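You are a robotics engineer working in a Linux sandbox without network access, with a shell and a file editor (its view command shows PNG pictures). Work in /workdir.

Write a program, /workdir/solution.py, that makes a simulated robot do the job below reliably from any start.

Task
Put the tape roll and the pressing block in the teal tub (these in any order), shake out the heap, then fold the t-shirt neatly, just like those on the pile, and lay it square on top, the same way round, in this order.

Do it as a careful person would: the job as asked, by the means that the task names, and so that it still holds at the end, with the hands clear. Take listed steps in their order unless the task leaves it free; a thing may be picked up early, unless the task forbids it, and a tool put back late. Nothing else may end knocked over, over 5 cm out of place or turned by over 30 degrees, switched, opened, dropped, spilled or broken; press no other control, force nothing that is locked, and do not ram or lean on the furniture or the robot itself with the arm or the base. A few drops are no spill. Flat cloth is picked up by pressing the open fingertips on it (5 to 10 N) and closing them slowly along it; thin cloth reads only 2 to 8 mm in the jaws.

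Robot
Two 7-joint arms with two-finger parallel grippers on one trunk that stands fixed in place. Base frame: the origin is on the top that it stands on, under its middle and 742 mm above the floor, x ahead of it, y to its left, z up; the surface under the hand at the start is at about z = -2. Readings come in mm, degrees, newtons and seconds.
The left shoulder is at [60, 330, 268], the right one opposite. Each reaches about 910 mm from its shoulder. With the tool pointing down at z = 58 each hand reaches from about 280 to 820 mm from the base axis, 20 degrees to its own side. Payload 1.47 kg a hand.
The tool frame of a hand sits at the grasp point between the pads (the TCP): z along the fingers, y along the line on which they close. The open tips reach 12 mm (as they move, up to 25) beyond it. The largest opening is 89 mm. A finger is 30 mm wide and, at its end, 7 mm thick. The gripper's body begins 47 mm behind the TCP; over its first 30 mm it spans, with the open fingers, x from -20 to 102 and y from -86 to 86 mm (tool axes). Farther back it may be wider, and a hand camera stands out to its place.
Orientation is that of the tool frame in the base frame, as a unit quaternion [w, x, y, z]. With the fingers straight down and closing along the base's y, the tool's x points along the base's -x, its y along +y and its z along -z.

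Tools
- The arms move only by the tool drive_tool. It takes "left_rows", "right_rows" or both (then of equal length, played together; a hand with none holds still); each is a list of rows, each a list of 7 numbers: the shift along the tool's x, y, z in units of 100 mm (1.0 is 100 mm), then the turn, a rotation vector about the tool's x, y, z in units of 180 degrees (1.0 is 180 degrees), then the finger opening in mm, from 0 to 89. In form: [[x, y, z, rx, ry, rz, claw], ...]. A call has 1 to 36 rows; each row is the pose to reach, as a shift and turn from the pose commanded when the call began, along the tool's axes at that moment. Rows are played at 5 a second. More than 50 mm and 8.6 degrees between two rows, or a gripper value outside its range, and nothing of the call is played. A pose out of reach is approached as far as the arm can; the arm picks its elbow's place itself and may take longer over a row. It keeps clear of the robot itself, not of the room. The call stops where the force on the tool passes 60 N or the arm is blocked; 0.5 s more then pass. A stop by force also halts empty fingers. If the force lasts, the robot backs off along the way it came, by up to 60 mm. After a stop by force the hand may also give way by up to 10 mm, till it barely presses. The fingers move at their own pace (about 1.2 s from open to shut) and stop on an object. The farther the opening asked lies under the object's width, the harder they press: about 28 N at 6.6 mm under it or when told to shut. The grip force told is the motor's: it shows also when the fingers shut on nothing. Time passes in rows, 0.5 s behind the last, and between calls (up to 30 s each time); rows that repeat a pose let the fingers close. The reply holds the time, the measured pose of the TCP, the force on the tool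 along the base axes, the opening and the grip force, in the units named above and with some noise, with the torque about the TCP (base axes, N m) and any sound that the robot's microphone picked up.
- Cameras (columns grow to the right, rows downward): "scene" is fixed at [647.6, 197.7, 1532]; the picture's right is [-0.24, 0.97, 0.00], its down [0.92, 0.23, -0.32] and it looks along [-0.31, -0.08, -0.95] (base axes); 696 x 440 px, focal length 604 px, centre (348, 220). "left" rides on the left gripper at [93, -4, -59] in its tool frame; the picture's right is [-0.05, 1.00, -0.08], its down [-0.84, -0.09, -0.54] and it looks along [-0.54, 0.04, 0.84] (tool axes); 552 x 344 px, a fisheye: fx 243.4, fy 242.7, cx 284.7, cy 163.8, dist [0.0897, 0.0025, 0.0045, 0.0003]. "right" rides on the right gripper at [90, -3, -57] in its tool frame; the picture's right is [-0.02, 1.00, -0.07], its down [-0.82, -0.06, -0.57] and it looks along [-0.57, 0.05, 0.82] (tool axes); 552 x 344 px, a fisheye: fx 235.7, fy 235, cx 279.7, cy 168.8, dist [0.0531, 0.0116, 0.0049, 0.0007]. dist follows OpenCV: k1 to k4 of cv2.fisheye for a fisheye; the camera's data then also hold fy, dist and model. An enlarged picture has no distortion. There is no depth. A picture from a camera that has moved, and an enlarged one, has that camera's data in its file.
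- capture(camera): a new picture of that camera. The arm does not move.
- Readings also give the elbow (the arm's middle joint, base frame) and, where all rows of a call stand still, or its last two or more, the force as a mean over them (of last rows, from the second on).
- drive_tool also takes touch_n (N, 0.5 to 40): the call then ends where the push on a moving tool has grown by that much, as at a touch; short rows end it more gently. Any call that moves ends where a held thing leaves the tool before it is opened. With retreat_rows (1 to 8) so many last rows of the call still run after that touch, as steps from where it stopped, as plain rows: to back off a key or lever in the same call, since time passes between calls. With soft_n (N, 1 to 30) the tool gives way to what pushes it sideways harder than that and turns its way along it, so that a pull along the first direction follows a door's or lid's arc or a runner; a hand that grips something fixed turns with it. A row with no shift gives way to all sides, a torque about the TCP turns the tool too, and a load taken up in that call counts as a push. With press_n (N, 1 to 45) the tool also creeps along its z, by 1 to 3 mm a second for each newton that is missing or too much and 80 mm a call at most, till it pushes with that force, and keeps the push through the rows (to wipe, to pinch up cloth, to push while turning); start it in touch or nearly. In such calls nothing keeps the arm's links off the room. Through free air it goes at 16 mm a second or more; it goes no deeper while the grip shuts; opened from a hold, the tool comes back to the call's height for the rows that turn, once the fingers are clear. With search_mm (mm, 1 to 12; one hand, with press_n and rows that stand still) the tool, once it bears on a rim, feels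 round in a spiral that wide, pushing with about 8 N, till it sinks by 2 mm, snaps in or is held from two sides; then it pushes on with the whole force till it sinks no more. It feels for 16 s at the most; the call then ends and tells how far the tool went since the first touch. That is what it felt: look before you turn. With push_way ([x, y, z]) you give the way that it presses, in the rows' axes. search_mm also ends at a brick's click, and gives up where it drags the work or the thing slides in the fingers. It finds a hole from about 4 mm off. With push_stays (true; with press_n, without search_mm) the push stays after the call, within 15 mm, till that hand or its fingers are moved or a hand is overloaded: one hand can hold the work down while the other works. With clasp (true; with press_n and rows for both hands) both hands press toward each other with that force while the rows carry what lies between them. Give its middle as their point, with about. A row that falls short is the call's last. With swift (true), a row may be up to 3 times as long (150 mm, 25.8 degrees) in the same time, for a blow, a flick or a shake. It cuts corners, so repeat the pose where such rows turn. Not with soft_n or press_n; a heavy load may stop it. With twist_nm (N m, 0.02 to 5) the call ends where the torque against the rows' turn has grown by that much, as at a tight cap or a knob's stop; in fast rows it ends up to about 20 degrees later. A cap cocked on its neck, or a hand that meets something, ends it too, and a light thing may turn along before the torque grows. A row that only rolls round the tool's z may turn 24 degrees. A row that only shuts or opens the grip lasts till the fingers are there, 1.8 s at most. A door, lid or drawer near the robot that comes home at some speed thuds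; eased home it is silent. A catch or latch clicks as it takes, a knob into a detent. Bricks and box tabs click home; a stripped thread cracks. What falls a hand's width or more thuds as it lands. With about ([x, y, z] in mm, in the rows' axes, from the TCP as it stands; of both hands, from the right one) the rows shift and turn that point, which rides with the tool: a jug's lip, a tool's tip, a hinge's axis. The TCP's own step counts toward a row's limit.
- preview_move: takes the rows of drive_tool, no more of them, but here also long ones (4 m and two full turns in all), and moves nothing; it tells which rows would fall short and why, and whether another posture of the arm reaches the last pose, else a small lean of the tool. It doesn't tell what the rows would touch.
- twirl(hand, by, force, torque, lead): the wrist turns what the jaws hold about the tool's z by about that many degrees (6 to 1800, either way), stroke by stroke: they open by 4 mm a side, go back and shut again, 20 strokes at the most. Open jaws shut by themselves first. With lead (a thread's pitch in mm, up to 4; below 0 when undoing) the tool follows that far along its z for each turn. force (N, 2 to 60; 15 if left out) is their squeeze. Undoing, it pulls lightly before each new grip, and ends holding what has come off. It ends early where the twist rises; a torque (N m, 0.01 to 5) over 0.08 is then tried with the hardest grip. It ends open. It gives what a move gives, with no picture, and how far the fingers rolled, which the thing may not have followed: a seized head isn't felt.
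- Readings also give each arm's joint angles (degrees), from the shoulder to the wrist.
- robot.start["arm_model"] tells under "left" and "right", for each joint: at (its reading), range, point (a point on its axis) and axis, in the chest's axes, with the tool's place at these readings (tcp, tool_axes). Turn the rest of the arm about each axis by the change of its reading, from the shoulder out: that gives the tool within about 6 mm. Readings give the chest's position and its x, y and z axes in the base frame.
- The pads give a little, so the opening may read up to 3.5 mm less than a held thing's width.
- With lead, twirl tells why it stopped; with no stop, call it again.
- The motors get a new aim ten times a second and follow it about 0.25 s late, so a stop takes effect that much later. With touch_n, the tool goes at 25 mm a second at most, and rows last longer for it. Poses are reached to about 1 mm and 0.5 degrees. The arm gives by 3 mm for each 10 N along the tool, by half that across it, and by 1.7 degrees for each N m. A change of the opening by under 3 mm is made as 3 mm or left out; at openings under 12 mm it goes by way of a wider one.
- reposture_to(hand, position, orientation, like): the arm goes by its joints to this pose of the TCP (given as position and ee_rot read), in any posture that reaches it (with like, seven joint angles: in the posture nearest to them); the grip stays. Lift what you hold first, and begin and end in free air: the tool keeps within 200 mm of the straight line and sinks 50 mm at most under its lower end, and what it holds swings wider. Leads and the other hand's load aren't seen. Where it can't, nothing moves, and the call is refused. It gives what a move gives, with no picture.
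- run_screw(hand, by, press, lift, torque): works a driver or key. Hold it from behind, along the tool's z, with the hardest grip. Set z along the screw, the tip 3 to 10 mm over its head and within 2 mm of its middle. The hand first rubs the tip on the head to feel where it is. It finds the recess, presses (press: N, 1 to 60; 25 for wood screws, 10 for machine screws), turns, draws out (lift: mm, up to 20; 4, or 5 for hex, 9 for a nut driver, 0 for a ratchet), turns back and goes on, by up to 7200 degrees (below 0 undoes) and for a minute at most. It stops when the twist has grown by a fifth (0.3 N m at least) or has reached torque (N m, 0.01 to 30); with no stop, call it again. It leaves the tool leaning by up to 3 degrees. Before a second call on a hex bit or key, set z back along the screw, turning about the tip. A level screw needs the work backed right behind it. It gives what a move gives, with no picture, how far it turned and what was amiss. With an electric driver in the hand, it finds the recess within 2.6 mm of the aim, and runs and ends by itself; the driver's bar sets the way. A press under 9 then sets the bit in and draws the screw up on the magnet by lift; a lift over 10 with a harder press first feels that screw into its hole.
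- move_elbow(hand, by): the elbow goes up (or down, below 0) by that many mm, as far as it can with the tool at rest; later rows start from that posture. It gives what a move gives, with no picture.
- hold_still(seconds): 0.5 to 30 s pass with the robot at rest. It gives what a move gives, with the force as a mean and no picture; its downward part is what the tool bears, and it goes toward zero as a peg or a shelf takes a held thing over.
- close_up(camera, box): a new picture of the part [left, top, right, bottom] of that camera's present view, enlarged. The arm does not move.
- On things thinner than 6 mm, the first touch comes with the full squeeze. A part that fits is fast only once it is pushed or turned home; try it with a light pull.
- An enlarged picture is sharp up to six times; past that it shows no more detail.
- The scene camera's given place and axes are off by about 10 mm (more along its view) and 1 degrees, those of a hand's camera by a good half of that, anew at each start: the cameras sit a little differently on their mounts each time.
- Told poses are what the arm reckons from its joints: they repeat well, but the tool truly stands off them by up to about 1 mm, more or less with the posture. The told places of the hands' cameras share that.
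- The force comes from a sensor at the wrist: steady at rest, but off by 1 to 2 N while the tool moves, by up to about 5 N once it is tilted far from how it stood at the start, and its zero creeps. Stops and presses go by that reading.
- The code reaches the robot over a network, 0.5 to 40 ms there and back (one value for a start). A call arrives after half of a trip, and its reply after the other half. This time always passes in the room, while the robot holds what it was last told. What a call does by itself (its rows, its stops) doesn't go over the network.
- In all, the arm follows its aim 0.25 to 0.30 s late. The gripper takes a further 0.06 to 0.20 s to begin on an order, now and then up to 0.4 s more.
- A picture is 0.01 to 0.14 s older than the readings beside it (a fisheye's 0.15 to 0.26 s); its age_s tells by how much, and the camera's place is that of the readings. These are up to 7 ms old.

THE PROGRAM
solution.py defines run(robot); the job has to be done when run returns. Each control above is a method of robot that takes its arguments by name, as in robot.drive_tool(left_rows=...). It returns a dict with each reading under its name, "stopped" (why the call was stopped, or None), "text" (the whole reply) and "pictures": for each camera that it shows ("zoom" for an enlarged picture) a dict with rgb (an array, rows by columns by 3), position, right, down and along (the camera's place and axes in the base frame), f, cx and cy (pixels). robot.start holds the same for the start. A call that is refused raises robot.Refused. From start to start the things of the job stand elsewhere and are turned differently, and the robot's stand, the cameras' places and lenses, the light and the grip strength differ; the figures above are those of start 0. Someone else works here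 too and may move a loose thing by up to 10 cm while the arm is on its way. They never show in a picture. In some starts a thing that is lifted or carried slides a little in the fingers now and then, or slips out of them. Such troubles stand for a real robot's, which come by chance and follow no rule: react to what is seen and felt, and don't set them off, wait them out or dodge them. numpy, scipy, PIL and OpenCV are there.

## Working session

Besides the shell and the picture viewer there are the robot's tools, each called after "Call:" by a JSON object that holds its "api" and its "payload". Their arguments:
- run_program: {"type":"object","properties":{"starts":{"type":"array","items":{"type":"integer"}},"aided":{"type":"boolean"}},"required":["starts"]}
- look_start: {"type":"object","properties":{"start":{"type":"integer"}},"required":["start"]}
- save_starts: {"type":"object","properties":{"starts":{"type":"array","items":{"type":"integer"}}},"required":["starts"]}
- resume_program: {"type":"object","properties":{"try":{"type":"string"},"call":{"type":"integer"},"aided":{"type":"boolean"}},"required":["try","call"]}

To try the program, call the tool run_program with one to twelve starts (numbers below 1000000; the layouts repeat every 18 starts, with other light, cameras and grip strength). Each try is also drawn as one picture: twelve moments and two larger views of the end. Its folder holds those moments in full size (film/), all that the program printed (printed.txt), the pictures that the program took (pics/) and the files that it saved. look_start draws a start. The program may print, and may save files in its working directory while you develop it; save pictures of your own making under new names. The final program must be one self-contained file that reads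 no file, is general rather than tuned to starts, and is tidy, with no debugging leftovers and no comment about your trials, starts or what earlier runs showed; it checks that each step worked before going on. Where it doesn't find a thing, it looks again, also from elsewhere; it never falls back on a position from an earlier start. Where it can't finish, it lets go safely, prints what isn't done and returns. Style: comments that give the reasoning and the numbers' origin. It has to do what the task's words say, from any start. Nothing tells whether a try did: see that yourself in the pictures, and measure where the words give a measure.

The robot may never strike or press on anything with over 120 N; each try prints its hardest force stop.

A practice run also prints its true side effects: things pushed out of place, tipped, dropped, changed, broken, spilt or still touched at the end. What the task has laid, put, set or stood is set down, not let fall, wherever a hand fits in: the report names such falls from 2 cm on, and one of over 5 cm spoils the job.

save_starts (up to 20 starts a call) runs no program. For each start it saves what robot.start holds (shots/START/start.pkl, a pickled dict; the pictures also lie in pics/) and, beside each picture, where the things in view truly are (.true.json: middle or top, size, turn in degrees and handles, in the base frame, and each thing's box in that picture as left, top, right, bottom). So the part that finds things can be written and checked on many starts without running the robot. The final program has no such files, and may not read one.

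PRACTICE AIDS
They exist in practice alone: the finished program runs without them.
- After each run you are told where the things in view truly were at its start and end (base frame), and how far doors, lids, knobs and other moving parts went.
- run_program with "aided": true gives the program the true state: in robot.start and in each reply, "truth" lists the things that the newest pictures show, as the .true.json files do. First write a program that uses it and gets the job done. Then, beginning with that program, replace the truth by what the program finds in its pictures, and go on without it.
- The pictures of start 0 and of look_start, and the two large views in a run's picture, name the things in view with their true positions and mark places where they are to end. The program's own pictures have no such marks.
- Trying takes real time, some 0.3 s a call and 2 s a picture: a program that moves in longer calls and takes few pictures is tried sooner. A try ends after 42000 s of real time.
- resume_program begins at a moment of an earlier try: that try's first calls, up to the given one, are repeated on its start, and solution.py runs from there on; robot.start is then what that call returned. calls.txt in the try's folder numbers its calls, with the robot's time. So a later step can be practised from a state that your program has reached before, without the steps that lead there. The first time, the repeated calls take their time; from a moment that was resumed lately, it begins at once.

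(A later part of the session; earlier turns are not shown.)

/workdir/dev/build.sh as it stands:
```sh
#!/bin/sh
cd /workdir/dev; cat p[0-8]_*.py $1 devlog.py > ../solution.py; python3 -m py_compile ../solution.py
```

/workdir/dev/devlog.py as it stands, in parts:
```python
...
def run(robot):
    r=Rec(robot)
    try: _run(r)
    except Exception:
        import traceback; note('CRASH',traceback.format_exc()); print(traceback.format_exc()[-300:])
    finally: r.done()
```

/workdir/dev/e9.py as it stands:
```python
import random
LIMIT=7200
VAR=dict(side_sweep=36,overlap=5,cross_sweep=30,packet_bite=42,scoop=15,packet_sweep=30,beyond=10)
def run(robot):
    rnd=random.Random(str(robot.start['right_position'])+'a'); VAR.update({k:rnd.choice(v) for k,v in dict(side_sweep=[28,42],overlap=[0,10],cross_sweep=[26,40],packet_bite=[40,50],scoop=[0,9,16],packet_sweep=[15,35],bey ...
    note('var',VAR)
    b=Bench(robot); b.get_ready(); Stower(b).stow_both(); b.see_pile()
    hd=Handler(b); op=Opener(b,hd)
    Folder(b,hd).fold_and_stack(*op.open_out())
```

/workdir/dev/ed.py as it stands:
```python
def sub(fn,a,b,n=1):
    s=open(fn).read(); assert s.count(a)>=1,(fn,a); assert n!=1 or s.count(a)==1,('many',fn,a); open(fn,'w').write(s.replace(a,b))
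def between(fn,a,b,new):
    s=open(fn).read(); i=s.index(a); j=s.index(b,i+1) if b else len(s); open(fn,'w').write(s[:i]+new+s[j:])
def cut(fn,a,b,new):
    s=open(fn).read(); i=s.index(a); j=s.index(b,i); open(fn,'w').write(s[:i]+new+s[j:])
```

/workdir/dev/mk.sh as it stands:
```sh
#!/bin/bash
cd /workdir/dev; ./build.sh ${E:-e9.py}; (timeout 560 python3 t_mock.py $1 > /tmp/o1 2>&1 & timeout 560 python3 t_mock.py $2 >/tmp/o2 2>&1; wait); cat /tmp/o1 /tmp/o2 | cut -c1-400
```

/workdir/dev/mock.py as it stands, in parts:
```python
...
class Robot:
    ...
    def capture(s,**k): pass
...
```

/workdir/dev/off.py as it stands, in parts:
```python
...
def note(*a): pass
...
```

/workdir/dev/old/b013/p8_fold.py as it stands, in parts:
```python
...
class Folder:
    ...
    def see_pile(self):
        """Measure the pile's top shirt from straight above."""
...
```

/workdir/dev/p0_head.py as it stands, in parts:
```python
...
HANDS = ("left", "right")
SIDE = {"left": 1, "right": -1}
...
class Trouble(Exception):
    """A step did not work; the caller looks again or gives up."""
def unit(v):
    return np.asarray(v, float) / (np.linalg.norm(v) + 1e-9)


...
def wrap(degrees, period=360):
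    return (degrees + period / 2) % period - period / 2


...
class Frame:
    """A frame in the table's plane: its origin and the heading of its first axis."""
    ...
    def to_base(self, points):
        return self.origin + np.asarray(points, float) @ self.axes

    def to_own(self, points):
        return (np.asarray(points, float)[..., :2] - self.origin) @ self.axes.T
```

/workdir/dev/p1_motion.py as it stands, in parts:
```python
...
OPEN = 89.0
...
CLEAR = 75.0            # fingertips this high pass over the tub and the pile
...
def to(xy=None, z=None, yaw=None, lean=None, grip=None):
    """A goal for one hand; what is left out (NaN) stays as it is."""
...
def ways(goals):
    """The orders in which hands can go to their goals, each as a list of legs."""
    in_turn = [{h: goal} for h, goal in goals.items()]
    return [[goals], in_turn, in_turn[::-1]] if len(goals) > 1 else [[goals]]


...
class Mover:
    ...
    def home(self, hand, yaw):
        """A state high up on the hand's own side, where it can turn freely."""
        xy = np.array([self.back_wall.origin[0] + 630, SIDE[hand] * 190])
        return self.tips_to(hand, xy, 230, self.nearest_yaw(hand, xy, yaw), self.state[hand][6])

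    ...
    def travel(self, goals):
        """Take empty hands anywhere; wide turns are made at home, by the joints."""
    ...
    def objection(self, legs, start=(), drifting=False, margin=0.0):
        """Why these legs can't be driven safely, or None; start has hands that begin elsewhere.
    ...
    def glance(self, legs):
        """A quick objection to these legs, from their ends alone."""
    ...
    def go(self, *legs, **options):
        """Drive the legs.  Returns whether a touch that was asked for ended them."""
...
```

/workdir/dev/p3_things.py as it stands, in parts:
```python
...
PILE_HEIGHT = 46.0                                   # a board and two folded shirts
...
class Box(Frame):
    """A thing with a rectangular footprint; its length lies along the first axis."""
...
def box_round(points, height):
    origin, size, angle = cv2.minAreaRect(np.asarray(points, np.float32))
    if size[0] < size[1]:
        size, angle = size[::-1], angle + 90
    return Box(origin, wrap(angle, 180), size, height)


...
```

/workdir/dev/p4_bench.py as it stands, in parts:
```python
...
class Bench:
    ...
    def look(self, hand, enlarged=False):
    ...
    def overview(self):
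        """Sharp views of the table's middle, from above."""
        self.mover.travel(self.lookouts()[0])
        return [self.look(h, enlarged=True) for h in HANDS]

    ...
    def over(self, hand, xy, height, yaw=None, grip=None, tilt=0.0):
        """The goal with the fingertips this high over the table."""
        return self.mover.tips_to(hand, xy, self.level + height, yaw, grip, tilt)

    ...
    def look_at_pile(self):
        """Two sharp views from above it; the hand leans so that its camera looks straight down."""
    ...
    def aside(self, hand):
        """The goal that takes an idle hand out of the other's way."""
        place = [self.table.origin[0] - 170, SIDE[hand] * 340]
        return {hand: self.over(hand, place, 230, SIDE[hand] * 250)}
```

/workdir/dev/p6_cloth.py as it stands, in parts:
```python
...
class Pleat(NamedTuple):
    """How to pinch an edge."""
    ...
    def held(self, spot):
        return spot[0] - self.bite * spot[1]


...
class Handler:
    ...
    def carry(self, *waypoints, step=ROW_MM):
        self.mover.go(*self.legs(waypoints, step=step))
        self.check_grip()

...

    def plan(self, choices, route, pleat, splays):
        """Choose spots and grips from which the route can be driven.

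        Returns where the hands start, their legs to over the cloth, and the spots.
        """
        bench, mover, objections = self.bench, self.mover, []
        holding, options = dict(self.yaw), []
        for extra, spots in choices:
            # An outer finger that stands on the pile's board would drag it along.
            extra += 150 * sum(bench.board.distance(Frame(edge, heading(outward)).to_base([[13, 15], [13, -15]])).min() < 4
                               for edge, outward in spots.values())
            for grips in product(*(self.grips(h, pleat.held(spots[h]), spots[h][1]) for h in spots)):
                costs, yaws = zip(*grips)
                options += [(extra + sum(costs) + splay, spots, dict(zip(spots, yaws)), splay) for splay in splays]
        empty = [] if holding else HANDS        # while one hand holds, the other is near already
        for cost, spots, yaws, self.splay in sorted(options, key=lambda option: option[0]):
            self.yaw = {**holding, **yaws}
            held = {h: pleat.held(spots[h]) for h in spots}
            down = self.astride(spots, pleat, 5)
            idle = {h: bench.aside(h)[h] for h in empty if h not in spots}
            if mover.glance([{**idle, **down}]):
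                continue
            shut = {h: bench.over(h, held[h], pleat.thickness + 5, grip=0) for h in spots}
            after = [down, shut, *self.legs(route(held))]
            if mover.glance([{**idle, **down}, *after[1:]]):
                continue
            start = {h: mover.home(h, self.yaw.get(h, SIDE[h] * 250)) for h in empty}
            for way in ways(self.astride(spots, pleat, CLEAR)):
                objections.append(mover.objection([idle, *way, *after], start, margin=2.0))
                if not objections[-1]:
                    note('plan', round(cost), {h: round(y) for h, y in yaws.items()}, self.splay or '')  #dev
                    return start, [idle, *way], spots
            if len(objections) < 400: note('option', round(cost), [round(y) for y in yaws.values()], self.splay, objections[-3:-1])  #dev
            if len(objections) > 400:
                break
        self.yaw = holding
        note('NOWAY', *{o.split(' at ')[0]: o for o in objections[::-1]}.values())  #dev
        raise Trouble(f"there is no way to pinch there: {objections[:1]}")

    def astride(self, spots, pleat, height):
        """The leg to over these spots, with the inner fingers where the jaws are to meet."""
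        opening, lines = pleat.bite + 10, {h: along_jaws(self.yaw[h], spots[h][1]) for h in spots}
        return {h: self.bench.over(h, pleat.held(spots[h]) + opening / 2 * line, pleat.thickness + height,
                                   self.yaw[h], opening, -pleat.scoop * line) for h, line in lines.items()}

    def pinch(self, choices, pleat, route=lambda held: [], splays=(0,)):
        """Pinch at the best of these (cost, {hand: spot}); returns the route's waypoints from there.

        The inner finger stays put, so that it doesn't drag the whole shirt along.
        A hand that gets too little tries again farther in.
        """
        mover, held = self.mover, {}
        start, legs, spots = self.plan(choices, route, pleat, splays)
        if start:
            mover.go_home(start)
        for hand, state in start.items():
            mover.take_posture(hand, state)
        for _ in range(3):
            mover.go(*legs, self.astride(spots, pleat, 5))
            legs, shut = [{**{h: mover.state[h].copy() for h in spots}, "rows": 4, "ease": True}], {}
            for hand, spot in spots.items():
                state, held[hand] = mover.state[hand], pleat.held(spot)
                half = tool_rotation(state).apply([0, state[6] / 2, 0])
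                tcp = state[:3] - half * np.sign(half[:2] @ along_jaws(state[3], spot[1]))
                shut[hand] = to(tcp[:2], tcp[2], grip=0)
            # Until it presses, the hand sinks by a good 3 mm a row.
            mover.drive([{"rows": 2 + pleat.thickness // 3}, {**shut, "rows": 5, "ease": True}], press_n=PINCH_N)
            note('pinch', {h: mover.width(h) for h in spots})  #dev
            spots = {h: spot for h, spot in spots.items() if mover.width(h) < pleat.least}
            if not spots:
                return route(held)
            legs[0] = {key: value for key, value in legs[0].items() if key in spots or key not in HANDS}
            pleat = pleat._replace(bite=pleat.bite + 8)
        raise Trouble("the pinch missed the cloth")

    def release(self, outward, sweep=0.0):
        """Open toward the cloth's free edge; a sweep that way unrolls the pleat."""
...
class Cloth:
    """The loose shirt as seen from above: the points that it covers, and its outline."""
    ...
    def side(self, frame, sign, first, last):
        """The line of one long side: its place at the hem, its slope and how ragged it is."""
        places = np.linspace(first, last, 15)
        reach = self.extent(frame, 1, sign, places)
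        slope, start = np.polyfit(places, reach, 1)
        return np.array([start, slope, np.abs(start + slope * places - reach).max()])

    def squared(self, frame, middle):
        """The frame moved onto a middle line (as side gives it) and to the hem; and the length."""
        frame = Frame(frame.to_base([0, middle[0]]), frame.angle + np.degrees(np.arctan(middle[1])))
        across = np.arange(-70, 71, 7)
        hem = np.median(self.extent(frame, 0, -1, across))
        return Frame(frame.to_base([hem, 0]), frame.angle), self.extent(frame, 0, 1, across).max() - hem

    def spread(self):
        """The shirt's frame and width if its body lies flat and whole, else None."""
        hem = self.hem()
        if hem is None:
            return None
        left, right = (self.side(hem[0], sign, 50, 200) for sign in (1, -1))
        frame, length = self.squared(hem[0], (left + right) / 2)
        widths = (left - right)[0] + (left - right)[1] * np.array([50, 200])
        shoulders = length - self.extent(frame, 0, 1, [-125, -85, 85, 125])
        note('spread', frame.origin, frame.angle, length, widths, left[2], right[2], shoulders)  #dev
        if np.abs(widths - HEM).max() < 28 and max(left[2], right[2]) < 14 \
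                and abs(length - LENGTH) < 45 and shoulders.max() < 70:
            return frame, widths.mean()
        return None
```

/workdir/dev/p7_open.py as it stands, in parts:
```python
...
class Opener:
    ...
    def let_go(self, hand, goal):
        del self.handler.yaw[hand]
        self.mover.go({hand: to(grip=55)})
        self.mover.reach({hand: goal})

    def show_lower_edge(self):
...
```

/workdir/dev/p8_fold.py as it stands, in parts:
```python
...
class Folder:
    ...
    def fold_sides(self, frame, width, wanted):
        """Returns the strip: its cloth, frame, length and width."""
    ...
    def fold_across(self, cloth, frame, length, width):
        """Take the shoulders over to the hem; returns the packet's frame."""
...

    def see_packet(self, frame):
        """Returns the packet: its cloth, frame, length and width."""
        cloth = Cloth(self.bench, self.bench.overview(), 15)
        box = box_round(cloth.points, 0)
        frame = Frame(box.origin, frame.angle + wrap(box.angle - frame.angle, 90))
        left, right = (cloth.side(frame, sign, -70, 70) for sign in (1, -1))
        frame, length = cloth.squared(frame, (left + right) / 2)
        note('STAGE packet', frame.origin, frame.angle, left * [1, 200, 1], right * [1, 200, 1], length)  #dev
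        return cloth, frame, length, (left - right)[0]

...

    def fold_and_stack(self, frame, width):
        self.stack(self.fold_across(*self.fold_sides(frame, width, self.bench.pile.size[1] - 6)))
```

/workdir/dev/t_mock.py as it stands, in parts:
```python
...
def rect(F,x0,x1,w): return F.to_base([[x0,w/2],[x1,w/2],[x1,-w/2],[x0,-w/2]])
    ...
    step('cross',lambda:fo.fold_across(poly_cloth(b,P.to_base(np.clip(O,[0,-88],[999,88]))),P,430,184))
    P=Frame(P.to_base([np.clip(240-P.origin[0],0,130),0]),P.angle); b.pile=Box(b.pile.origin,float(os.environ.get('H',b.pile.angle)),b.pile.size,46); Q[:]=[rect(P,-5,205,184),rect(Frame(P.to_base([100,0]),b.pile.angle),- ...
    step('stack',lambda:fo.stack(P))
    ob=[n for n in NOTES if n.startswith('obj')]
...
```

```bash
cd /workdir/dev; sed -i 's/if len(objections) < 400: note/if len(objections) < 12: note/; s/self.splay, objections\[-3:-1\])  #dev/self.splay, objections[-1])  #dev/' p6_cloth.py; python3 - <<'EOF'
from ed import *
sub('p6_cloth.py',"def plan(self, choices, route, pleat, splays):","def plan(self, choices, pleat, route, splays):")
sub('p6_cloth.py',"Returns where the hands start, their legs to over the cloth, and the spots.","Returns their cost, where the hands start, their legs to over the cloth, the\n        spots and the yaws; or None.")
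sub('p6_cloth.py',"                    return start, [idle, *way], spots\n","                    self.yaw = holding\n                    return cost, start, [idle, *way], spots, yaws\n")
sub('p6_cloth.py',"""        raise Trouble(f"there is no way to pinch there: {objections[:1]}")\n""","        return None\n")
sub('p6_cloth.py',"""        mover, held = self.mover, {}
        start, legs, spots = self.plan(choices, route, pleat, splays)
""","""        mover, held, plan = self.mover, {}, self.plan(choices, pleat, route, splays)
        if plan is None:
            raise Trouble("the arms have no room to pinch there")
        _, start, legs, spots, yaws = plan
        self.yaw.update(yaws)
""")
sub('p6_cloth.py',"""    def pinch(self, choices""","""    def pinch(self, choices""")
cut('p8_fold.py',"    def see_packet(","    def fold_and_stack",'''    def see_packet(self, angle):
        """The packet, with its first axis from the collar to the fold, about at this angle."""
        cloth = Cloth(self.bench, self.bench.overview(), 15)
        box = box_round(cloth.points, 0)
        frame = Frame(box.origin, angle + wrap(box.angle - angle, 90))
        left, right = (cloth.side(frame, sign, -70, 70) for sign in (1, -1))
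        frame, length = cloth.squared(frame, (left + right) / 2)
        note('STAGE packet', frame.origin, frame.angle, left * [1, 200, 1], right * [1, 200, 1], length)  #dev
        return Box(frame.to_base([length / 2, 0]), frame.angle, (length, (left - right)[0]), 0)

    def swivel(self, packet, turn):
        """Turn the packet on the table, under one hand's spread fingertips."""
        bench, yaw = self.bench, -130 - turn / 2
        yaw += wrap(packet.angle - yaw, 90)
        self.mover.travel({"right": bench.over("right", packet.origin, 110, yaw, OPEN), **bench.aside("left")})
        self.mover.go({"right": bench.over("right", packet.origin, 8)})
        self.mover.go({"rows": 5}, {"right": to(yaw=yaw + turn)}, press_n=3)
        return self.see_packet(packet.angle + turn)

    def carrying(self, packet):
        """The pinch that lifts the packet by its open end and lays it on the pile, fold first."""
        pile, (length, width) = self.bench.pile, packet.size
        corners = [(packet.to_base([-length / 2, sign * (width / 2 - 22)]), -packet.axes[0]) for sign in (1, -1)]
        choices = [(0, dict(zip(HANDS, pair))) for pair in (corners, corners[::-1])
                   if unit(pair[0][0] - pair[1][0])[1] > -0.65]

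        def route(held):
            own = {h: packet.to_own(xy) for h, xy in held.items()}
            hanging = length / 2 - np.mean([along for along, _ in own.values()])
            lift = [{h: (packet.to_base(own[h] + [hanging * ahead, 0]), height, 0) for h in HANDS}
                    for ahead, height in ((0.25, 0.6 * hanging), (0.7, hanging + PILE_HEIGHT + 45))]
            return lift + [{h: (pile.to_base(own[h] + [(hanging + VAR['beyond']) * ahead, 0]),
                                PILE_HEIGHT + 14 + hanging * up, wrap(pile.angle - packet.angle)) for h in HANDS}
                           for ahead, up in ((1, 1.2), (1, 1), (0.62, 0.8), (0.3, 0.5), (0.1, 0.2), (0, 0))]

        return choices, Pleat(VAR['packet_bite'], 18, 4, VAR['scoop']), route, (0, 10, 20)

    def stack(self, angle):
        """Lay the packet on the pile; it is swivelled first if two arms side by side can't turn it enough."""
        bench, handler, pile = self.bench, self.handler, self.bench.see_pile()
        packet, best = self.see_packet(angle), (np.inf, 0)
        for turn in np.linspace(0, wrap(pile.angle - packet.angle), 6):
            trouble = 50 + abs(turn) / 5 if turn else 0
            plan = trouble < best[0] and handler.plan(*self.carrying(packet))
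            if plan:
                best = min(best, (plan[0] + trouble, turn))
        note('plan swivel', best[1])  #dev
        if best[1]:
            packet = self.swivel(packet, best[1])
        way = handler.pinch(*self.carrying(packet))
        handler.carry(*way[:3], step=25)
        bench.robot.capture(camera='scene'); bench.look('left'); bench.look('right')  #dev
        handler.carry(*way[3:], step=20)
        handler.release(-pile.axes[0], VAR['packet_sweep'])
        note('STAGE stacked')  #dev
        bench.look_at_pile()

''')
sub('p8_fold.py',"        self.stack(self.fold_across(*self.fold_sides(frame, width, self.bench.pile.size[1] - 6)))","        self.stack(self.fold_across(*self.fold_sides(frame, width, self.bench.pile.size[1] - 6)).angle)")
sub('t_mock.py',"Q[:]=[rect(P,-5,205,184),rect(Frame(P.to_base([100,0]),b.pile.angle),-105,105,184)]","sp=fo.see_packet; fo.see_packet=lambda a:(Q.insert(0,rect(Frame(P.to_base([100,0]),a),-105,105,184)),sp(a))[1]")
sub('t_mock.py',"fo.stack(P)","fo.stack(P.angle)")
EOF
ONLY=stack ./mk.sh "1 13 0 3" "5 10 15" | cut -c1-200; for H in 60 -50 100 -100 -120; do (H=$H ONLY=stack python3 t_mock.py 0 & H=$H ONLY=stack python3 t_mock.py 12; wait) | cut -c1-200; done
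```

```text
  TROUBLE stack NOWAY arms [[389,132,283,283],[ 401, 25, 281,-237]] the right arm can't reach [ 221 -84 113 -286] the right arm can't reach [ 220 -89  78 -276] back wall [[353,373,284,339],[ 472, 321,
1 cpu 193 t 18 cloth 0 [150.  10.] -16.0 0 swivel0
13 cpu 30 t 41 cloth 12 [150. -10.] 0.0 0 59{70,-260} 59{70,-260} 59{70,-260} 59{70,-260} 59{70,-260} 59{70,-260} swivel0.0 59{70,-260} share6
0 cpu 4 t 39 cloth 12 [110.   0.] -12.0 0 41{258,-262} swivel0.0 41{258,-262} share6
3 cpu 4 t 38 cloth 11 [130. -10.] -16.0 0 41{254,-266} swivel0.0 41{254,-266} share6
5 cpu 6 t 39 cloth 11 [110. -10.] -16.0 0 99{234,-86}10 99{234,-86}10 99{234,-86}10 99{234,-86}10 99{234,-86}10 99{234,-86}10 swivel0.0 99{234,-86}10
10 cpu 2 t 38 cloth 11 [110. -40.] -8.0 0 21{252,-268} swivel0.0 21{252,-268} share6
15 cpu 47 t 43 cloth 11 [140. -10.] 8.0 0 99{78,-242}10 99{78,-242}10 99{78,-242}10 99{78,-242}10 99{78,-242}10 99{78,-242}10 swivel0.0 99{78,-242}10 share6 elbowleft
12 cpu 2 t 40 cloth 12 [130. -10.] 0.0 0 21{260,-260} swivel0.0 21{260,-260}
0 cpu 4 t 40 cloth 12 [110.   0.] -12.0 0 41{258,-262} swivel0.0 41{258,-262} share0
12 cpu 6 t 40 cloth 11 [130. -10.] 0.0 0 99{250,-70}10 99{250,-70}10 99{250,-70}10 99{250,-70}10 99{250,-70}10 99{250,-70}10 swivel0.0 99{250,-70}10 share6
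0 cpu 25 t 40 cloth 11 [110.   0.] -12.0 0 99{238,-82}10 99{238,-82}10 99{238,-82}10 99{238,-82}10 99{238,-82}10 99{238,-82}10 swivel0.0 99{238,-82}10
  TROUBLE stack NOWAY the right arm can't reach [ 232 -123  78 -52] arms [[372,115,281, 87],[ 386,  5, 280,-233]] the right arm can't reach [ 232 -123  78 -232] the right arm can't reach [ 229 -118  4
0 cpu 83 t 19 cloth 0 [110.   0.] -12.0 0 swivel0
  TROUBLE stack NOWAY back wall [[284,343,284,319],[ 391, 319, 280,-181]] arms [[350,176,282,272],[394, 77,281,-38]] the right arm can't reach [ 246 -70 113 -290] the right arm can't reach [ 245 -75  
12 cpu 120 t 19 cloth 0 [130. -10.] 0.0 0 swivel0
  TROUBLE stack NOWAY arms [[395, 82,282,236],[375,-42,282,-84]] the left arm can't reach [244 54 113 280] the left arm can't reach [244 60 43 270] pinch
12 cpu 83 t 19 cloth 0 [130. -10.] 0.0 0 swivel0
  TROUBLE stack NOWAY the right arm can't reach [ 297 -120 121  26] the right arm can't reach [ 232 -123  78 -52] arms [[410, 50,282,216],[ 350, -53, 282,-104]] the right arm can't reach [ 229 -118  4
0 cpu 105 t 19 cloth 0 [110.   0.] -12.0 0 swivel0
Still running in the background as job /tmp/bash_jobs.1000/27b994151e13 (pid 5189).
```

```bash
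kill -- -$(cat /tmp/bash_jobs.1000/27b994151e13/pid) 2>/dev/null; cd /workdir/dev; python3 - <<'EOF'
from ed import *
sub('p8_fold.py',"handler.plan(*self.carrying(packet))","handler.plan(*self.carrying(Box(packet.origin, packet.angle + turn, packet.size, 0)))")
cut('p6_cloth.py',"        for cost, spots, yaws, self.splay in sorted(","        self.yaw = holding\n        note('NOWAY'",'''        options.sort(key=lambda option: option[0])
        for cost, spots, yaws, self.splay in options:
            if cost > options[0][0] + 250 or len(objections) > 120:
                break
            self.yaw = {**holding, **yaws}
            held = {h: pleat.held(spots[h]) for h in spots}
            above, down = (self.astride(spots, pleat, height) for height in (CLEAR, 5))
            idle = {h: bench.aside(h)[h] for h in empty if h not in spots}
            if mover.glance([{**idle, **down}]):
                continue
            shut = {h: bench.over(h, held[h], pleat.thickness + 5, grip=0) for h in spots}
            after = [{**idle, **down}, shut, *self.legs(route(held))]
            if mover.glance(after):
                continue
            objections.append(mover.objection(after, {**idle, **above}, margin=2.0))
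            if len(objections) < 12: note('option', round(cost), [round(y) for y in yaws.values()], self.splay, objections[-1])  #dev
            start = {h: mover.home(h, self.yaw.get(h, SIDE[h] * 250)) for h in empty}
            for way in [] if objections[-1] else ways(above):
                if not mover.objection([idle, *way, down], start, margin=2.0):
                    note('plan', round(cost), {h: round(y) for h, y in yaws.items()}, self.splay or '')  #dev
                    self.yaw = holding
                    return cost, start, [idle, *way], spots, yaws
''')
sub('p4_bench.py',"230, SIDE[hand] * 250)}","230, SIDE[hand] * 250, self.mover.state[hand][6])}")
sub('p7_open.py',"        self.mover.go({hand: to(grip=55)})\n","        self.mover.go({hand: to(grip=55)})\n        goal[6] = 55\n")
EOF
ONLY=stack ./mk.sh "1 13 0 3" "5 10 15" | cut -c1-200; for H in 100 -100 -120; do (H=$H ONLY=stack timeout 100 python3 t_mock.py 0 & H=$H ONLY=stack timeout 100 python3 t_mock.py 12; wait) | cut -c1-200; done
```

```text
1 cpu 16 t 50 cloth 12 [150.  10.] -16.0 0 41{253,-267} 115{-38,-238} 55{-29,-229} swivel19.0 41{253,-267} share3
13 cpu 6 t 41 cloth 12 [150. -10.] 0.0 0 59{70,-260} 59{73,-257} 59{77,-253} 59{80,-250} 58{83,-247} 58{86,-244} swivel0.0 59{70,-260} share6
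0 cpu 1 t 39 cloth 12 [110.   0.] -12.0 0 41{258,-262} swivel0.0 41{258,-262} share6
3 cpu 2 t 38 cloth 11 [130. -10.] -16.0 0 41{254,-266} swivel0.0 41{254,-266} share6
5 cpu 6 t 39 cloth 11 [110. -10.] -16.0 0 99{234,-86}10 99{223,-97}10 65{231,31}10 176{220,40}10 186{208,38}10 78{187,37}10 swivel0.0 99{234,-86}10
10 cpu 1 t 38 cloth 11 [110. -40.] -8.0 0 21{252,-268} swivel0.0 21{252,-268} share6
15 cpu 10 t 43 cloth 11 [140. -10.] 8.0 0 99{78,-242}10 99{79,-241}10 99{81,-239}10 99{82,-238}10 99{84,-236}10 99{75,-255} swivel0.0 99{78,-242}10 share6 elbowleft
0 cpu 18 t 52 cloth 11 [110.   0.] -12.0 0 36{0,-190}10 swivel-88.0 36{0,-190}10 share3
0 cpu 24 t 52 cloth 11 [110.   0.] -12.0 0 125{22,-178}10 95{170,-230}10 swivel-108.0 95{170,-230}10 share6Traceback (most recent call last):
  File "/workdir/dev/t_mock.py", line 34, in <module>
    step('stack',lambda:fo.stack(P.angle))
    ~~~~^^^^^^^^^^^^^^^^^^^^^^^^^^^^^^^^^^
  File "/workdir/dev/t_mock.py", line 18, in step
    try: b.overview(); fn()
                       ~~^^
  File "/workdir/dev/t_mock.py", line 34, in <lambda>
    step('stack',lambda:fo.stack(P.angle))
                        ~~~~~~~~^^^^^^^^^
  File "solution.py", line 1658, in stack
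  File "solution.py", line 1155, in plan
AttributeError: 'NoneType' object has no attribute 'split'
Traceback (most recent call last):
  File "/workdir/dev/t_mock.py", line 34, in <module>
    step('stack',lambda:fo.stack(P.angle))
    ~~~~^^^^^^^^^^^^^^^^^^^^^^^^^^^^^^^^^^
  File "/workdir/dev/t_mock.py", line 18, in step
    try: b.overview(); fn()
                       ~~^^
  File "/workdir/dev/t_mock.py", line 34, in <lambda>
    step('stack',lambda:fo.stack(P.angle))
                        ~~~~~~~~^^^^^^^^^
  File "solution.py", line 1658, in stack
  File "solution.py", line 1155, in plan
AttributeError: 'NoneType' object has no attribute 'split'
Traceback (most recent call last):
  File "/workdir/dev/t_mock.py", line 34, in <module>
    step('stack',lambda:fo.stack(P.angle))
    ~~~~^^^^^^^^^^^^^^^^^^^^^^^^^^^^^^^^^^
  File "/workdir/dev/t_mock.py", line 18, in step
    try: b.overview(); fn()
                       ~~^^
  File "/workdir/dev/t_mock.py", line 34, in <lambda>
    step('stack',lambda:fo.stack(P.angle))
                        ~~~~~~~~^^^^^^^^^
  File "solution.py", line 1658, in stack
  File "solution.py", line 1155, in plan
AttributeError: 'NoneType' object has no attribute 'split'
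Traceback (most recent call last):
  File "/workdir/dev/t_mock.py", line 34, in <module>
    step('stack',lambda:fo.stack(P.angle))
    ~~~~^^^^^^^^^^^^^^^^^^^^^^^^^^^^^^^^^^
  File "/workdir/dev/t_mock.py", line 18, in step
    try: b.overview(); fn()
                       ~~^^
  File "/workdir/dev/t_mock.py", line 34, in <lambda>
    step('stack',lambda:fo.stack(P.angle))
                        ~~~~~~~~^^^^^^^^^
  File "solution.py", line 1658, in stack
  File "solution.py", line 1155, in plan
AttributeError: 'NoneType' object has no attribute 'split'
```

```bash
cd /workdir/dev; sed -i "s/for o in objections\[::-1\]}/for o in objections[::-1] if o}/" p6_cloth.py; ./mk.sh "0 1 2 3 4 5 6 7 8" "9 10 11 12 13 14 15 16 17" | grep -E "TROUB|PUT|Error|cpu" | cut -c1-40 | tr '\n' ';'; sed -i 's/print(traceback.format_exc()\[-300:\])/print(traceback.format_exc()[-90:])/' devlog.py; ./build.sh e9.py
```

```text
0 cpu 5 t 230 cloth 128 [110.   0.] -12.;1 cpu 21 t 239 cloth 127 [150.  10.] -16;2 cpu 5 t 225 cloth 123 [110. -20.] 4.0 ;3 cpu 5 t 228 cloth 126 [130. -10.] -16.;4 cpu 5 t 232 cloth 128 [130. -10.] -16.;5 cpu 10 t 224 cloth 120 [110. -10.] -16;6 cpu 5 t 226 cloth 124 [170. -10.] -12.;7 cpu 4 t 230 cloth 128 [120. -20.] -8.0;8 cpu 4 t 231 cloth 129 [150. -10.] -8.0;9 cpu 5 t 224 cloth 121 [120.   0.] 0.0 ;10 cpu 11 t 228 cloth 126 [110. -40.] -8;11 cpu 5 t 222 cloth 120 [110. -10.] -16;12 cpu 5 t 226 cloth 124 [130. -10.] 0.0;13 cpu 10 t 226 cloth 122 [150. -10.] 0.;14 cpu 5 t 228 cloth 127 [110. -10.] -4.;15 cpu 14 t 229 cloth 121 [140. -10.] 8.;16 cpu 4 t 232 cloth 130 [110. -10.] 0.0;17 cpu 5 t 224 cloth 122 [150.   0.] -12;
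```

Call:
{"api": "run_program", "payload": {"starts": [19,21,23,25,28,29,30,32,33,34,35,38], "aided": true}}

```text
start 19: the program ran to its end; ended at 550 s after 249 calls; force stops 0; side effects: none; picture: runs/014_start19/film.png
truly, at the start (base frame, mm): tape roll middle [466.0, -181.0, 7.0], turned -82.0 degrees; teal tub top [482.0, -367.0, 1.0], turned 88.0 degrees; pressing block middle [517.0, -49.0, 15.0], turned 85.0 degrees; orange t-shirt middle [355.0, -36.0, 26.0], its own corners (two of the hem, then the upper outer ends) [[363.0, -132.0, -1.0], [315.0, -80.0, -1.0], [331.0, 36.0, -1.0], [398.0, -107.0, -1.0]], the middle of its top edge [357.0, 26.0, 7.0], 21% lying open; folded orange t-shirt middle [395.0, 291.0, 35.0]; folded orange t-shirt middle [400.0, 284.0, 15.0]; shirt board middle [400.0, 284.0, 1.0], turned 168.0 degrees; teal tub middle [482.0, -367.0, 17.0], turned 88.0 degrees
truly, at the end (base frame, mm): tape roll middle [485.0, -342.0, 11.0], turned -77.0 degrees; teal tub top [482.0, -372.0, 1.0], turned 88.0 degrees; pressing block middle [483.0, -403.0, 19.0], turned -2.0 degrees; orange t-shirt middle [318.0, -46.0, 11.0], its own corners (two of the hem, then the upper outer ends) [[212.0, -76.0, 8.0], [210.0, -16.0, 1.0], [301.0, -94.0, 25.0], [325.0, -87.0, 6.0]], the middle of its top edge [269.0, -55.0, 25.0], 25% lying open; folded orange t-shirt middle [395.0, 291.0, 35.0]; folded orange t-shirt middle [400.0, 284.0, 15.0]
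Trying again at the tub: the fingers came down on something
ms have no room to pinch there")
<run_path>.Trouble: the arms have no room to pinch there

start 21: the program ran to its end; ended at 444 s after 215 calls; force stops 0; side effects: child tee is still touched; picture: runs/014_start21/film.png
truly, at the start (base frame, mm): tape roll middle [518.0, -248.0, 1.0], turned -103.0 degrees; teal tub top [430.0, -391.0, -4.0], turned 94.0 degrees; pressing block middle [512.0, -47.0, 11.0], turned -175.0 degrees; orange t-shirt middle [332.0, -97.0, 26.0], its own corners (two of the hem, then the upper outer ends) [[322.0, -140.0, -7.0], [305.0, -89.0, -7.0], [329.0, 19.0, -7.0], [387.0, -140.0, -7.0]], the middle of its top edge [334.0, -67.0, 48.0], 18% lying open; folded orange t-shirt middle [397.0, 234.0, 30.0]; folded orange t-shirt middle [391.0, 228.0, 10.0]; shirt board middle [392.0, 228.0, -4.0], turned 90.0 degrees; shirt basket middle [216.0, 518.0, 17.0], turned -3.0 degrees
truly, at the end (base frame, mm): tape roll middle [430.0, -364.0, 5.0], turned -102.0 degrees; teal tub top [430.0, -393.0, -4.0], turned 94.0 degrees; pressing block middle [434.0, -419.0, 15.0], turned -176.0 degrees; orange t-shirt middle [351.0, -57.0, 9.0], its own corners (two of the hem, then the upper outer ends) [[233.0, -31.0, -1.0], [246.0, 13.0, 7.0], [348.0, -91.0, 4.0], [339.0, -75.0, 30.0]], the middle of its top edge [327.0, -26.0, 11.0], 26% lying open; folded orange t-shirt middle [391.0, 228.0, 10.0]; shirt board middle [392.0, 228.0, -4.0], turned 90.0 degrees; folded orange t-shirt middle [397.0, 234.0, 30.0]; teal tub middle [430.0, -393.0, 12.0], turned 94.0 degrees; tea towel middle [171.0, -565.0, 16.0], its own corners [[43.0, -567.0, -4.0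], [141.0, -608.0, -4.0], [260.0, -535.0, -3.0], [56.0, -502.0, -4.0]], 28% lying open
Trying again at the tub: stopped in row 4 (right hand): the held thing left the tool; the commanded pose is now the measured one
rouble("there is no cloth in the jaws")
<run_path>.Trouble: there is no cloth in the jaws

start 23: the program ran to its end; ended at 483 s after 229 calls; force stops 0; side effects: none; picture: runs/014_start23/film.png
truly, at the start (base frame, mm): tape roll middle [500.0, -218.0, 3.0], turned -94.0 degrees; teal tub top [429.0, -378.0, -2.0], turned 97.0 degrees; pressing block middle [487.0, -75.0, 12.0], turned -138.0 degrees; orange t-shirt middle [310.0, -61.0, 28.0], its own corners (two of the hem, then the upper outer ends) [[300.0, -104.0, -5.0], [284.0, -53.0, -4.0], [309.0, 55.0, -5.0], [365.0, -105.0, -5.0]], the middle of its top edge [313.0, -32.0, 50.0], 18% lying open; folded orange t-shirt middle [394.0, 231.0, 31.0]; folded orange t-shirt middle [387.0, 234.0, 11.0]; shirt board middle [387.0, 234.0, -2.0], turned 16.0 degrees; shirt basket middle [177.0, 547.0, 22.0], turned -6.0 degrees
truly, at the end (base frame, mm): tape roll middle [428.0, -352.0, 7.0], turned -97.0 degrees; teal tub top [429.0, -379.0, -2.0], turned 97.0 degrees; pressing block middle [434.0, -412.0, 15.0], turned -173.0 degrees; orange t-shirt middle [400.0, 214.0, 53.0], its own corners (two of the hem, then the upper outer ends) [[324.0, 306.0, 52.0], [396.0, 333.0, 53.0], [444.0, 233.0, 49.0], [373.0, 223.0, 46.0]], the middle of its top edge [360.0, 308.0, 55.0], 27% lying open; teal tub middle [429.0, -379.0, 13.0], turned 97.0 degrees; folded orange t-shirt middle [394.0, 231.0, 31.0]; folded orange t-shirt middle [387.0, 234.0, 11.0]; shirt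 board middle [387.0, 234.0, -2.0], turned 16.0 degrees; tea towel middle [134.0, -525.0, 16.0], its own corners [[11.0, -511.0, -1.0], [112.0, -592.0, -1.0], [244.0, -512.0, -1.0], [39.0, -472.0, -1.0]], 27% lying open; towel basket middle [117.0, -546.0, 22.0], turned -4.0 degrees

start 25: the program ran to its end; ended at 577 s after 259 calls; force stops 0; side effects: none; picture: runs/014_start25/film.png
truly, at the start (base frame, mm): tape roll middle [442.0, -202.0, 7.0], turned -79.0 degrees; teal tub top [404.0, -379.0, 1.0], turned 83.0 degrees; pressing block middle [466.0, -18.0, 15.0], turned 155.0 degrees; orange t-shirt middle [279.0, -13.0, 32.0], its own corners (two of the hem, then the upper outer ends) [[287.0, 31.0, -1.0], [306.0, -20.0, -1.0], [286.0, -128.0, -2.0], [222.0, 28.0, -2.0]], the middle of its top edge [278.0, -42.0, 54.0], 18% lying open; folded orange t-shirt middle [305.0, 280.0, 35.0]; folded orange t-shirt middle [300.0, 273.0, 15.0]; shirt board middle [301.0, 274.0, 1.0], turned 97.0 degrees
truly, at the end (base frame, mm): tape roll middle [409.0, -352.0, 11.0], turned -79.0 degrees; teal tub top [404.0, -381.0, 1.0], turned 83.0 degrees; pressing block middle [402.0, -409.0, 19.0], turned 173.0 degrees; orange t-shirt middle [320.0, 278.0, 56.0], its own corners (two of the hem, then the upper outer ends) [[224.0, 235.0, 57.0], [212.0, 290.0, 57.0], [310.0, 218.0, 67.0], [340.0, 207.0, 59.0]], the middle of its top edge [210.0, 268.0, 55.0], 26% lying open; teal tub middle [404.0, -381.0, 17.0], turned 83.0 degrees; folded orange t-shirt middle [305.0, 280.0, 34.0]; folded orange t-shirt middle [300.0, 273.0, 15.0]; shirt board middle [301.0, 274.0, 1.0], turned 97.0 degrees; tea towel middle [132.0, -513.0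, 19.0], its own corners [[10.0, -511.0, 2.0], [126.0, -572.0, 2.0], [226.0, -481.0, 2.0], [66.0, -400.0, 29.0]], 29% lying open; towel basket middle [114.0, -535.0, 25.0], turned -1.0 degrees

start 28: the program ran to its end; ended at 509 s after 240 calls; force stops 0; side effects: none; picture: runs/014_start28/film.png
truly, at the start (base frame, mm): tape roll middle [383.0, -216.0, 5.0], turned -123.0 degrees; teal tub top [328.0, -351.0, -2.0], turned 90.0 degrees; pressing block middle [390.0, -104.0, 12.0], turned 174.0 degrees; orange t-shirt middle [221.0, -76.0, 26.0], its own corners (two of the hem, then the upper outer ends) [[300.0, -79.0, -4.0], [227.0, -81.0, -4.0], [182.0, 27.0, -4.0], [268.0, -158.0, -4.0]], the middle of its top edge [140.0, -45.0, 0.0], 20% lying open; folded orange t-shirt middle [307.0, 203.0, 32.0]; folded orange t-shirt middle [299.0, 199.0, 12.0]; shirt board middle [300.0, 199.0, -2.0], turned 73.0 degrees; teal tub middle [328.0, -351.0, 14.0], turned 90.0 degrees
truly, at the end (base frame, mm): tape roll middle [329.0, -325.0, 8.0], turned -124.0 degrees; teal tub top [328.0, -353.0, -2.0], turned 90.0 degrees; pressing block middle [319.0, -380.0, 16.0], turned -180.0 degrees; orange t-shirt middle [314.0, 204.0, 54.0], its own corners (two of the hem, then the upper outer ends) [[234.0, 242.0, 64.0], [237.0, 242.0, 57.0], [299.0, 197.0, 63.0], [271.0, 117.0, 43.0]], the middle of its top edge [271.0, 204.0, 76.0], 23% lying open; teal tub middle [328.0, -353.0, 14.0], turned 90.0 degrees; folded orange t-shirt middle [306.0, 204.0, 31.0]; folded orange t-shirt middle [299.0, 199.0, 12.0]; shirt board middle [300.0, 199.0, -2.0], turned 73.0 degrees; tea towel middle [36.0, -534.0, 19.0], its own corners [[-88.0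, -532.0, 0.0], [10.0, -598.0, 0.0], [158.0, -530.0, 0.0], [-75.0, -450.0, 0.0]], 24% lying open

start 29: the program ran to its end; ended at 555 s after 251 calls; force stops 0; side effects: none; picture: runs/014_start29/film.png
truly, at the start (base frame, mm): tape roll middle [423.0, -238.0, 4.0], turned -60.0 degrees; teal tub top [345.0, -394.0, -2.0], turned 95.0 degrees; pressing block middle [434.0, -111.0, 12.0], turned -6.0 degrees; orange t-shirt middle [266.0, -44.0, 25.0], its own corners (two of the hem, then the upper outer ends) [[249.0, -2.0, -5.0], [261.0, -31.0, -3.0], [243.0, -120.0, -5.0], [165.0, -6.0, -5.0]], the middle of its top edge [298.0, -104.0, 8.0], 19% lying open; folded orange t-shirt middle [388.0, 236.0, 32.0]; folded orange t-shirt middle [383.0, 230.0, 13.0]; shirt board middle [383.0, 230.0, -2.0], turned 91.0 degrees; teal tub middle [345.0, -394.0, 15.0], turned 95.0 degrees
truly, at the end (base frame, mm): tape roll middle [344.0, -371.0, 9.0], turned -60.0 degrees; teal tub top [346.0, -399.0, -2.0], turned 95.0 degrees; pressing block middle [349.0, -435.0, 16.0], turned 5.0 degrees; orange t-shirt middle [395.0, 232.0, 52.0], its own corners (two of the hem, then the upper outer ends) [[287.0, 206.0, 52.0], [285.0, 240.0, 61.0], [413.0, 311.0, 55.0], [421.0, 147.0, 53.0]], the middle of its top edge [295.0, 225.0, 58.0], 24% lying open; teal tub middle [346.0, -399.0, 15.0], turned 95.0 degrees; folded orange t-shirt middle [387.0, 236.0, 31.0]; folded orange t-shirt middle [383.0, 230.0, 12.0]; shirt board middle [383.0, 230.0, -2.0], turned 91.0 degrees; tea towel middle [76.0, -532.0, 19.0], its own corners [[-49.0, -521.0, -1.0], [67.0, -589.0, -1.0], [176.0, -509.0, -1.0], [-16.0, -440.0, 50.0]], 29% lying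 open; towel basket middle [57.0, -554.0, 22.0], turned -6.0 degrees

start 30: the program ran to its end; ended at 567 s after 253 calls; force stops 0; side effects: none; picture: runs/014_start30/film.png
truly, at the start (base frame, mm): tape roll middle [551.0, -131.0, 7.0], turned -83.0 degrees; teal tub top [436.0, -331.0, 1.0], turned 99.0 degrees; pressing block middle [495.0, 33.0, 15.0], turned -58.0 degrees; orange t-shirt middle [333.0, -33.0, 30.0], its own corners (two of the hem, then the upper outer ends) [[313.0, 25.0, -2.0], [338.0, -15.0, -2.0], [336.0, -130.0, -2.0], [264.0, 34.0, -2.0]], the middle of its top edge [335.0, -82.0, 26.0], 18% lying open; folded orange t-shirt middle [345.0, 318.0, 34.0]; folded orange t-shirt middle [342.0, 310.0, 14.0]; shirt board middle [342.0, 311.0, 1.0], turned 114.0 degrees; shirt basket middle [126.0, 581.0, 26.0], turned 4.0 degrees; teal tub middle [436.0, -331.0, 16.0], turned 99.0 degrees
truly, at the end (base frame, mm): tape roll middle [434.0, -304.0, 11.0], turned -84.0 degrees; teal tub top [436.0, -332.0, 1.0], turned 99.0 degrees; pressing block middle [441.0, -358.0, 18.0], turned 8.0 degrees; orange t-shirt middle [359.0, 318.0, 55.0], its own corners (two of the hem, then the upper outer ends) [[278.0, 255.0, 69.0], [244.0, 300.0, 62.0], [356.0, 277.0, 61.0], [429.0, 249.0, 58.0]], the middle of its top edge [282.0, 290.0, 71.0], 26% lying open; teal tub middle [436.0, -332.0, 16.0], turned 99.0 degrees; folded orange t-shirt middle [344.0, 318.0, 33.0]; folded orange t-shirt middle [342.0, 310.0, 14.0]; shirt board middle [342.0, 311.0, 1.0], turned 114.0 degrees; tea towel middle [213.0, -518.0, 19.0], its own corners [[85.0, -527.0, 3.0], [200.0, -584.0, 2.0], [322.0, -470.0, 2.0], [137.0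, -493.0, 2.0]], 20% lying open; towel basket middle [204.0, -539.0, 26.0], turned 3.0 degrees

start 32: the program ran to its end; ended at 543 s after 251 calls; force stops 0; side effects: none; picture: runs/014_start32/film.png
truly, at the start (base frame, mm): tape roll middle [422.0, -203.0, 5.0], turned -93.0 degrees; teal tub top [343.0, -346.0, 0.0], turned 91.0 degrees; pressing block middle [417.0, -55.0, 13.0], turned -103.0 degrees; orange t-shirt middle [251.0, -26.0, 26.0], its own corners (two of the hem, then the upper outer ends) [[175.0, -54.0, -3.0], [257.0, -62.0, -3.0], [223.0, -103.0, 49.0], [188.0, 38.0, -3.0]], the middle of its top edge [355.0, -58.0, -1.0], 20% lying open; folded orange t-shirt middle [312.0, 277.0, 34.0]; folded orange t-shirt middle [309.0, 269.0, 14.0]; shirt board middle [309.0, 270.0, 0.0], turned 105.0 degrees; teal tub middle [343.0, -346.0, 16.0], turned 91.0 degrees
truly, at the end (base frame, mm): tape roll middle [344.0, -323.0, 9.0], turned -93.0 degrees; teal tub top [343.0, -349.0, 0.0], turned 91.0 degrees; pressing block middle [343.0, -379.0, 17.0], turned -180.0 degrees; orange t-shirt middle [313.0, 272.0, 56.0], its own corners (two of the hem, then the upper outer ends) [[240.0, 209.0, 52.0], [231.0, 261.0, 54.0], [261.0, 283.0, 49.0], [331.0, 214.0, 49.0]], the middle of its top edge [224.0, 240.0, 47.0], 26% lying open; teal tub middle [343.0, -349.0, 16.0], turned 91.0 degrees; folded orange t-shirt middle [312.0, 277.0, 33.0]; folded orange t-shirt middle [308.0, 269.0, 14.0]; shirt board middle [309.0, 270.0, 0.0], turned 105.0 degrees; tea towel middle [72.0, -530.0, 16.0], its own corners [[-49.0, -520.0, 0.0], [65.0, -588.0, 0.0], [189.0, -498.0, 0.0], [-51.0, -466.0, 0.0]], 27% lying open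; towel basket middle [55.0, -552.0, 22.0], turned -3.0 degrees

start 33: the program ran to its end; ended at 586 s after 278 calls; force stops 0; side effects: none; picture: runs/014_start33/film.png
truly, at the start (base frame, mm): tape roll middle [504.0, -139.0, 3.0], turned -50.0 degrees; teal tub top [502.0, -270.0, -3.0], turned 101.0 degrees; pressing block middle [483.0, 65.0, 12.0], turned 32.0 degrees; orange t-shirt middle [311.0, 4.0, 25.0], its own corners (two of the hem, then the upper outer ends) [[389.0, 18.0, -6.0], [318.0, 1.0, -6.0], [250.0, 96.0, -6.0], [374.0, -66.0, -6.0]], the middle of its top edge [225.0, 17.0, -2.0], 20% lying open; folded orange t-shirt middle [296.0, 371.0, 30.0]; folded orange t-shirt middle [292.0, 364.0, 10.0]; shirt board middle [292.0, 364.0, -3.0], turned 104.0 degrees
truly, at the end (base frame, mm): tape roll middle [497.0, -241.0, 7.0], turned -49.0 degrees; teal tub top [502.0, -273.0, -3.0], turned 101.0 degrees; pressing block middle [511.0, -296.0, 16.0], turned 12.0 degrees; orange t-shirt middle [313.0, 369.0, 53.0], its own corners (two of the hem, then the upper outer ends) [[215.0, 304.0, 56.0], [197.0, 373.0, 58.0], [309.0, 343.0, 56.0], [315.0, 383.0, 44.0]], the middle of its top edge [217.0, 350.0, 52.0], 26% lying open; teal tub middle [502.0, -273.0, 13.0], turned 101.0 degrees; folded orange t-shirt middle [295.0, 371.0, 29.0]; tea towel middle [229.0, -485.0, 16.0], its own corners [[117.0, -496.0, -2.0], [225.0, -557.0, -2.0], [349.0, -458.0, -2.0], [97.0, -428.0, 40.0]], 28% lying open; folded orange t-shirt middle [292.0, 364.0, 10.0]; towel basket middle [219.0, -513.0, 20.0], turned 7.0 degrees; shirt board middle [292.0, 364.0, -3.0], turned 104.0 degrees
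Trying again at the tub: the fingers came down on something

start 34: the program ran to its end; ended at 561 s after 259 calls; force stops 0; side effects: none; picture: runs/014_start34/film.png
truly, at the start (base frame, mm): tape roll middle [452.0, -203.0, 5.0], turned -44.0 degrees; teal tub top [430.0, -329.0, -1.0], turned 77.0 degrees; pressing block middle [434.0, -58.0, 12.0], turned 36.0 degrees; orange t-shirt middle [272.0, -13.0, 30.0], its own corners (two of the hem, then the upper outer ends) [[267.0, -56.0, -3.0], [244.0, -8.0, -3.0], [255.0, 102.0, -4.0], [331.0, -49.0, -4.0]], the middle of its top edge [270.0, 17.0, 51.0], 19% lying open; folded orange t-shirt middle [274.0, 332.0, 33.0]; folded orange t-shirt middle [269.0, 326.0, 13.0]; shirt board middle [269.0, 326.0, -1.0], turned 91.0 degrees
truly, at the end (base frame, mm): tape roll middle [436.0, -307.0, 9.0], turned -45.0 degrees; teal tub top [429.0, -333.0, -1.0], turned 77.0 degrees; pressing block middle [422.0, -359.0, 17.0], turned -13.0 degrees; orange t-shirt middle [281.0, 331.0, 54.0], its own corners (two of the hem, then the upper outer ends) [[177.0, 308.0, 54.0], [189.0, 350.0, 57.0], [254.0, 399.0, 65.0], [286.0, 270.0, 51.0]], the middle of its top edge [183.0, 300.0, 57.0], 26% lying open; teal tub middle [429.0, -333.0, 17.0], turned 77.0 degrees; folded orange t-shirt middle [274.0, 332.0, 32.0]; folded orange t-shirt middle [269.0, 326.0, 12.0]; tea towel middle [160.0, -496.0, 16.0], its own corners [[39.0, -498.0, 0.0], [158.0, -553.0, 0.0], [265.0, -472.0, 0.0], [37.0, -422.0, 21.0]], 26% lying open; shirt board middle [269.0, 326.0, -1.0], turned 91.0 degrees; towel basket middle [145.0, -520.0, 23.0], turned 3.0 degrees

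start 35: the program ran to its end; ended at 483 s after 256 calls; force stops 0; side effects: child tee is still touched; picture: runs/014_start35/film.png
truly, at the start (base frame, mm): tape roll middle [511.0, -260.0, 5.0], turned -114.0 degrees; teal tub top [458.0, -410.0, -2.0], turned 85.0 degrees; pressing block middle [504.0, -67.0, 13.0], turned 41.0 degrees; orange t-shirt middle [348.0, -100.0, 22.0], its own corners (two of the hem, then the upper outer ends) [[262.0, -56.0, -4.0], [353.0, -73.0, -5.0], [373.0, -111.0, -5.0], [333.0, -19.0, -5.0]], the middle of its top edge [421.0, -38.0, 1.0], 21% lying open; folded orange t-shirt middle [420.0, 292.0, 32.0]; folded orange t-shirt middle [414.0, 286.0, 12.0]; shirt board middle [415.0, 286.0, -2.0], turned 90.0 degrees; teal tub middle [458.0, -410.0, 14.0], turned 85.0 degrees
truly, at the end (base frame, mm): tape roll middle [461.0, -384.0, 9.0], turned -118.0 degrees; teal tub top [458.0, -412.0, -2.0], turned 85.0 degrees; pressing block middle [456.0, -446.0, 17.0], turned -5.0 degrees; orange t-shirt middle [404.0, -87.0, 50.0], its own corners (two of the hem, then the upper outer ends) [[571.0, 74.0, -4.0], [584.0, -244.0, 1.0], [354.0, -284.0, 158.0], [357.0, 136.0, 155.0]], the middle of its top edge [382.0, -83.0, 24.0], 58% lying open; folded orange t-shirt middle [420.0, 292.0, 32.0]; folded orange t-shirt middle [414.0, 286.0, 12.0]; teal tub middle [458.0, -412.0, 14.0], turned 85.0 degrees; shirt board middle [415.0, 286.0, -2.0], turned 90.0 degrees; tea towel middle [190.0, -551.0, 18.0], its own corners [[60.0, -564.0, -1.0], [195.0, -607.0, -1.0], [283.0, -520.0, -1.0], [74.0, -495.0, 1.0]], 29% lying open; towel basket middle [174.0, -578.0, 20.0], turned 0.0 degrees
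Trying again at the tub: stopped in row 3 (right hand): the held thing left the tool; the commanded pose is now the measured one
                            ^^^^^^^^^^^^^^^^^^^^^^^^^^^^^^^^^^
RuntimeError: dev time cap

start 38: the program ran to its end; ended at 583 s after 270 calls; force stops 0; side effects: none; picture: runs/014_start38/film.png
truly, at the start (base frame, mm): tape roll middle [380.0, -198.0, 6.0], turned -97.0 degrees; teal tub top [392.0, -315.0, 0.0], turned 90.0 degrees; pressing block middle [413.0, 49.0, 14.0], turned 56.0 degrees; orange t-shirt middle [220.0, -13.0, 25.0], its own corners (two of the hem, then the upper outer ends) [[254.0, -2.0, -3.0], [238.0, 9.0, -3.0], [157.0, -71.0, -4.0], [291.0, -8.0, -4.0]], the middle of its top edge [204.0, -79.0, 0.0], 21% lying open; folded orange t-shirt middle [314.0, 351.0, 33.0]; folded orange t-shirt middle [310.0, 344.0, 13.0]; shirt board middle [310.0, 344.0, -1.0], turned 97.0 degrees
truly, at the end (base frame, mm): tape roll middle [394.0, -290.0, 10.0], turned -97.0 degrees; teal tub top [392.0, -318.0, 0.0], turned 90.0 degrees; pressing block middle [394.0, -350.0, 18.0], turned 0.0 degrees; orange t-shirt middle [320.0, 341.0, 54.0], its own corners (two of the hem, then the upper outer ends) [[231.0, 314.0, 53.0], [237.0, 365.0, 49.0], [289.0, 325.0, 66.0], [325.0, 263.0, 52.0]], the middle of its top edge [237.0, 339.0, 66.0], 25% lying open; teal tub middle [392.0, -318.0, 16.0], turned 90.0 degrees; folded orange t-shirt middle [314.0, 351.0, 31.0]; folded orange t-shirt middle [309.0, 344.0, 12.0]; shirt board middle [310.0, 344.0, -1.0], turned 97.0 degrees; tea towel middle [122.0, -515.0, 19.0], its own corners [[-3.0, -533.0, 1.0], [127.0, -568.0, 0.0], [216.0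, -481.0, 2.0], [36.0, -442.0, 2.0]], 27% lying open; towel basket middle [108.0, -541.0, 23.0], turned 3.0 degrees
Trying again at the tub: the fingers came down on something
```

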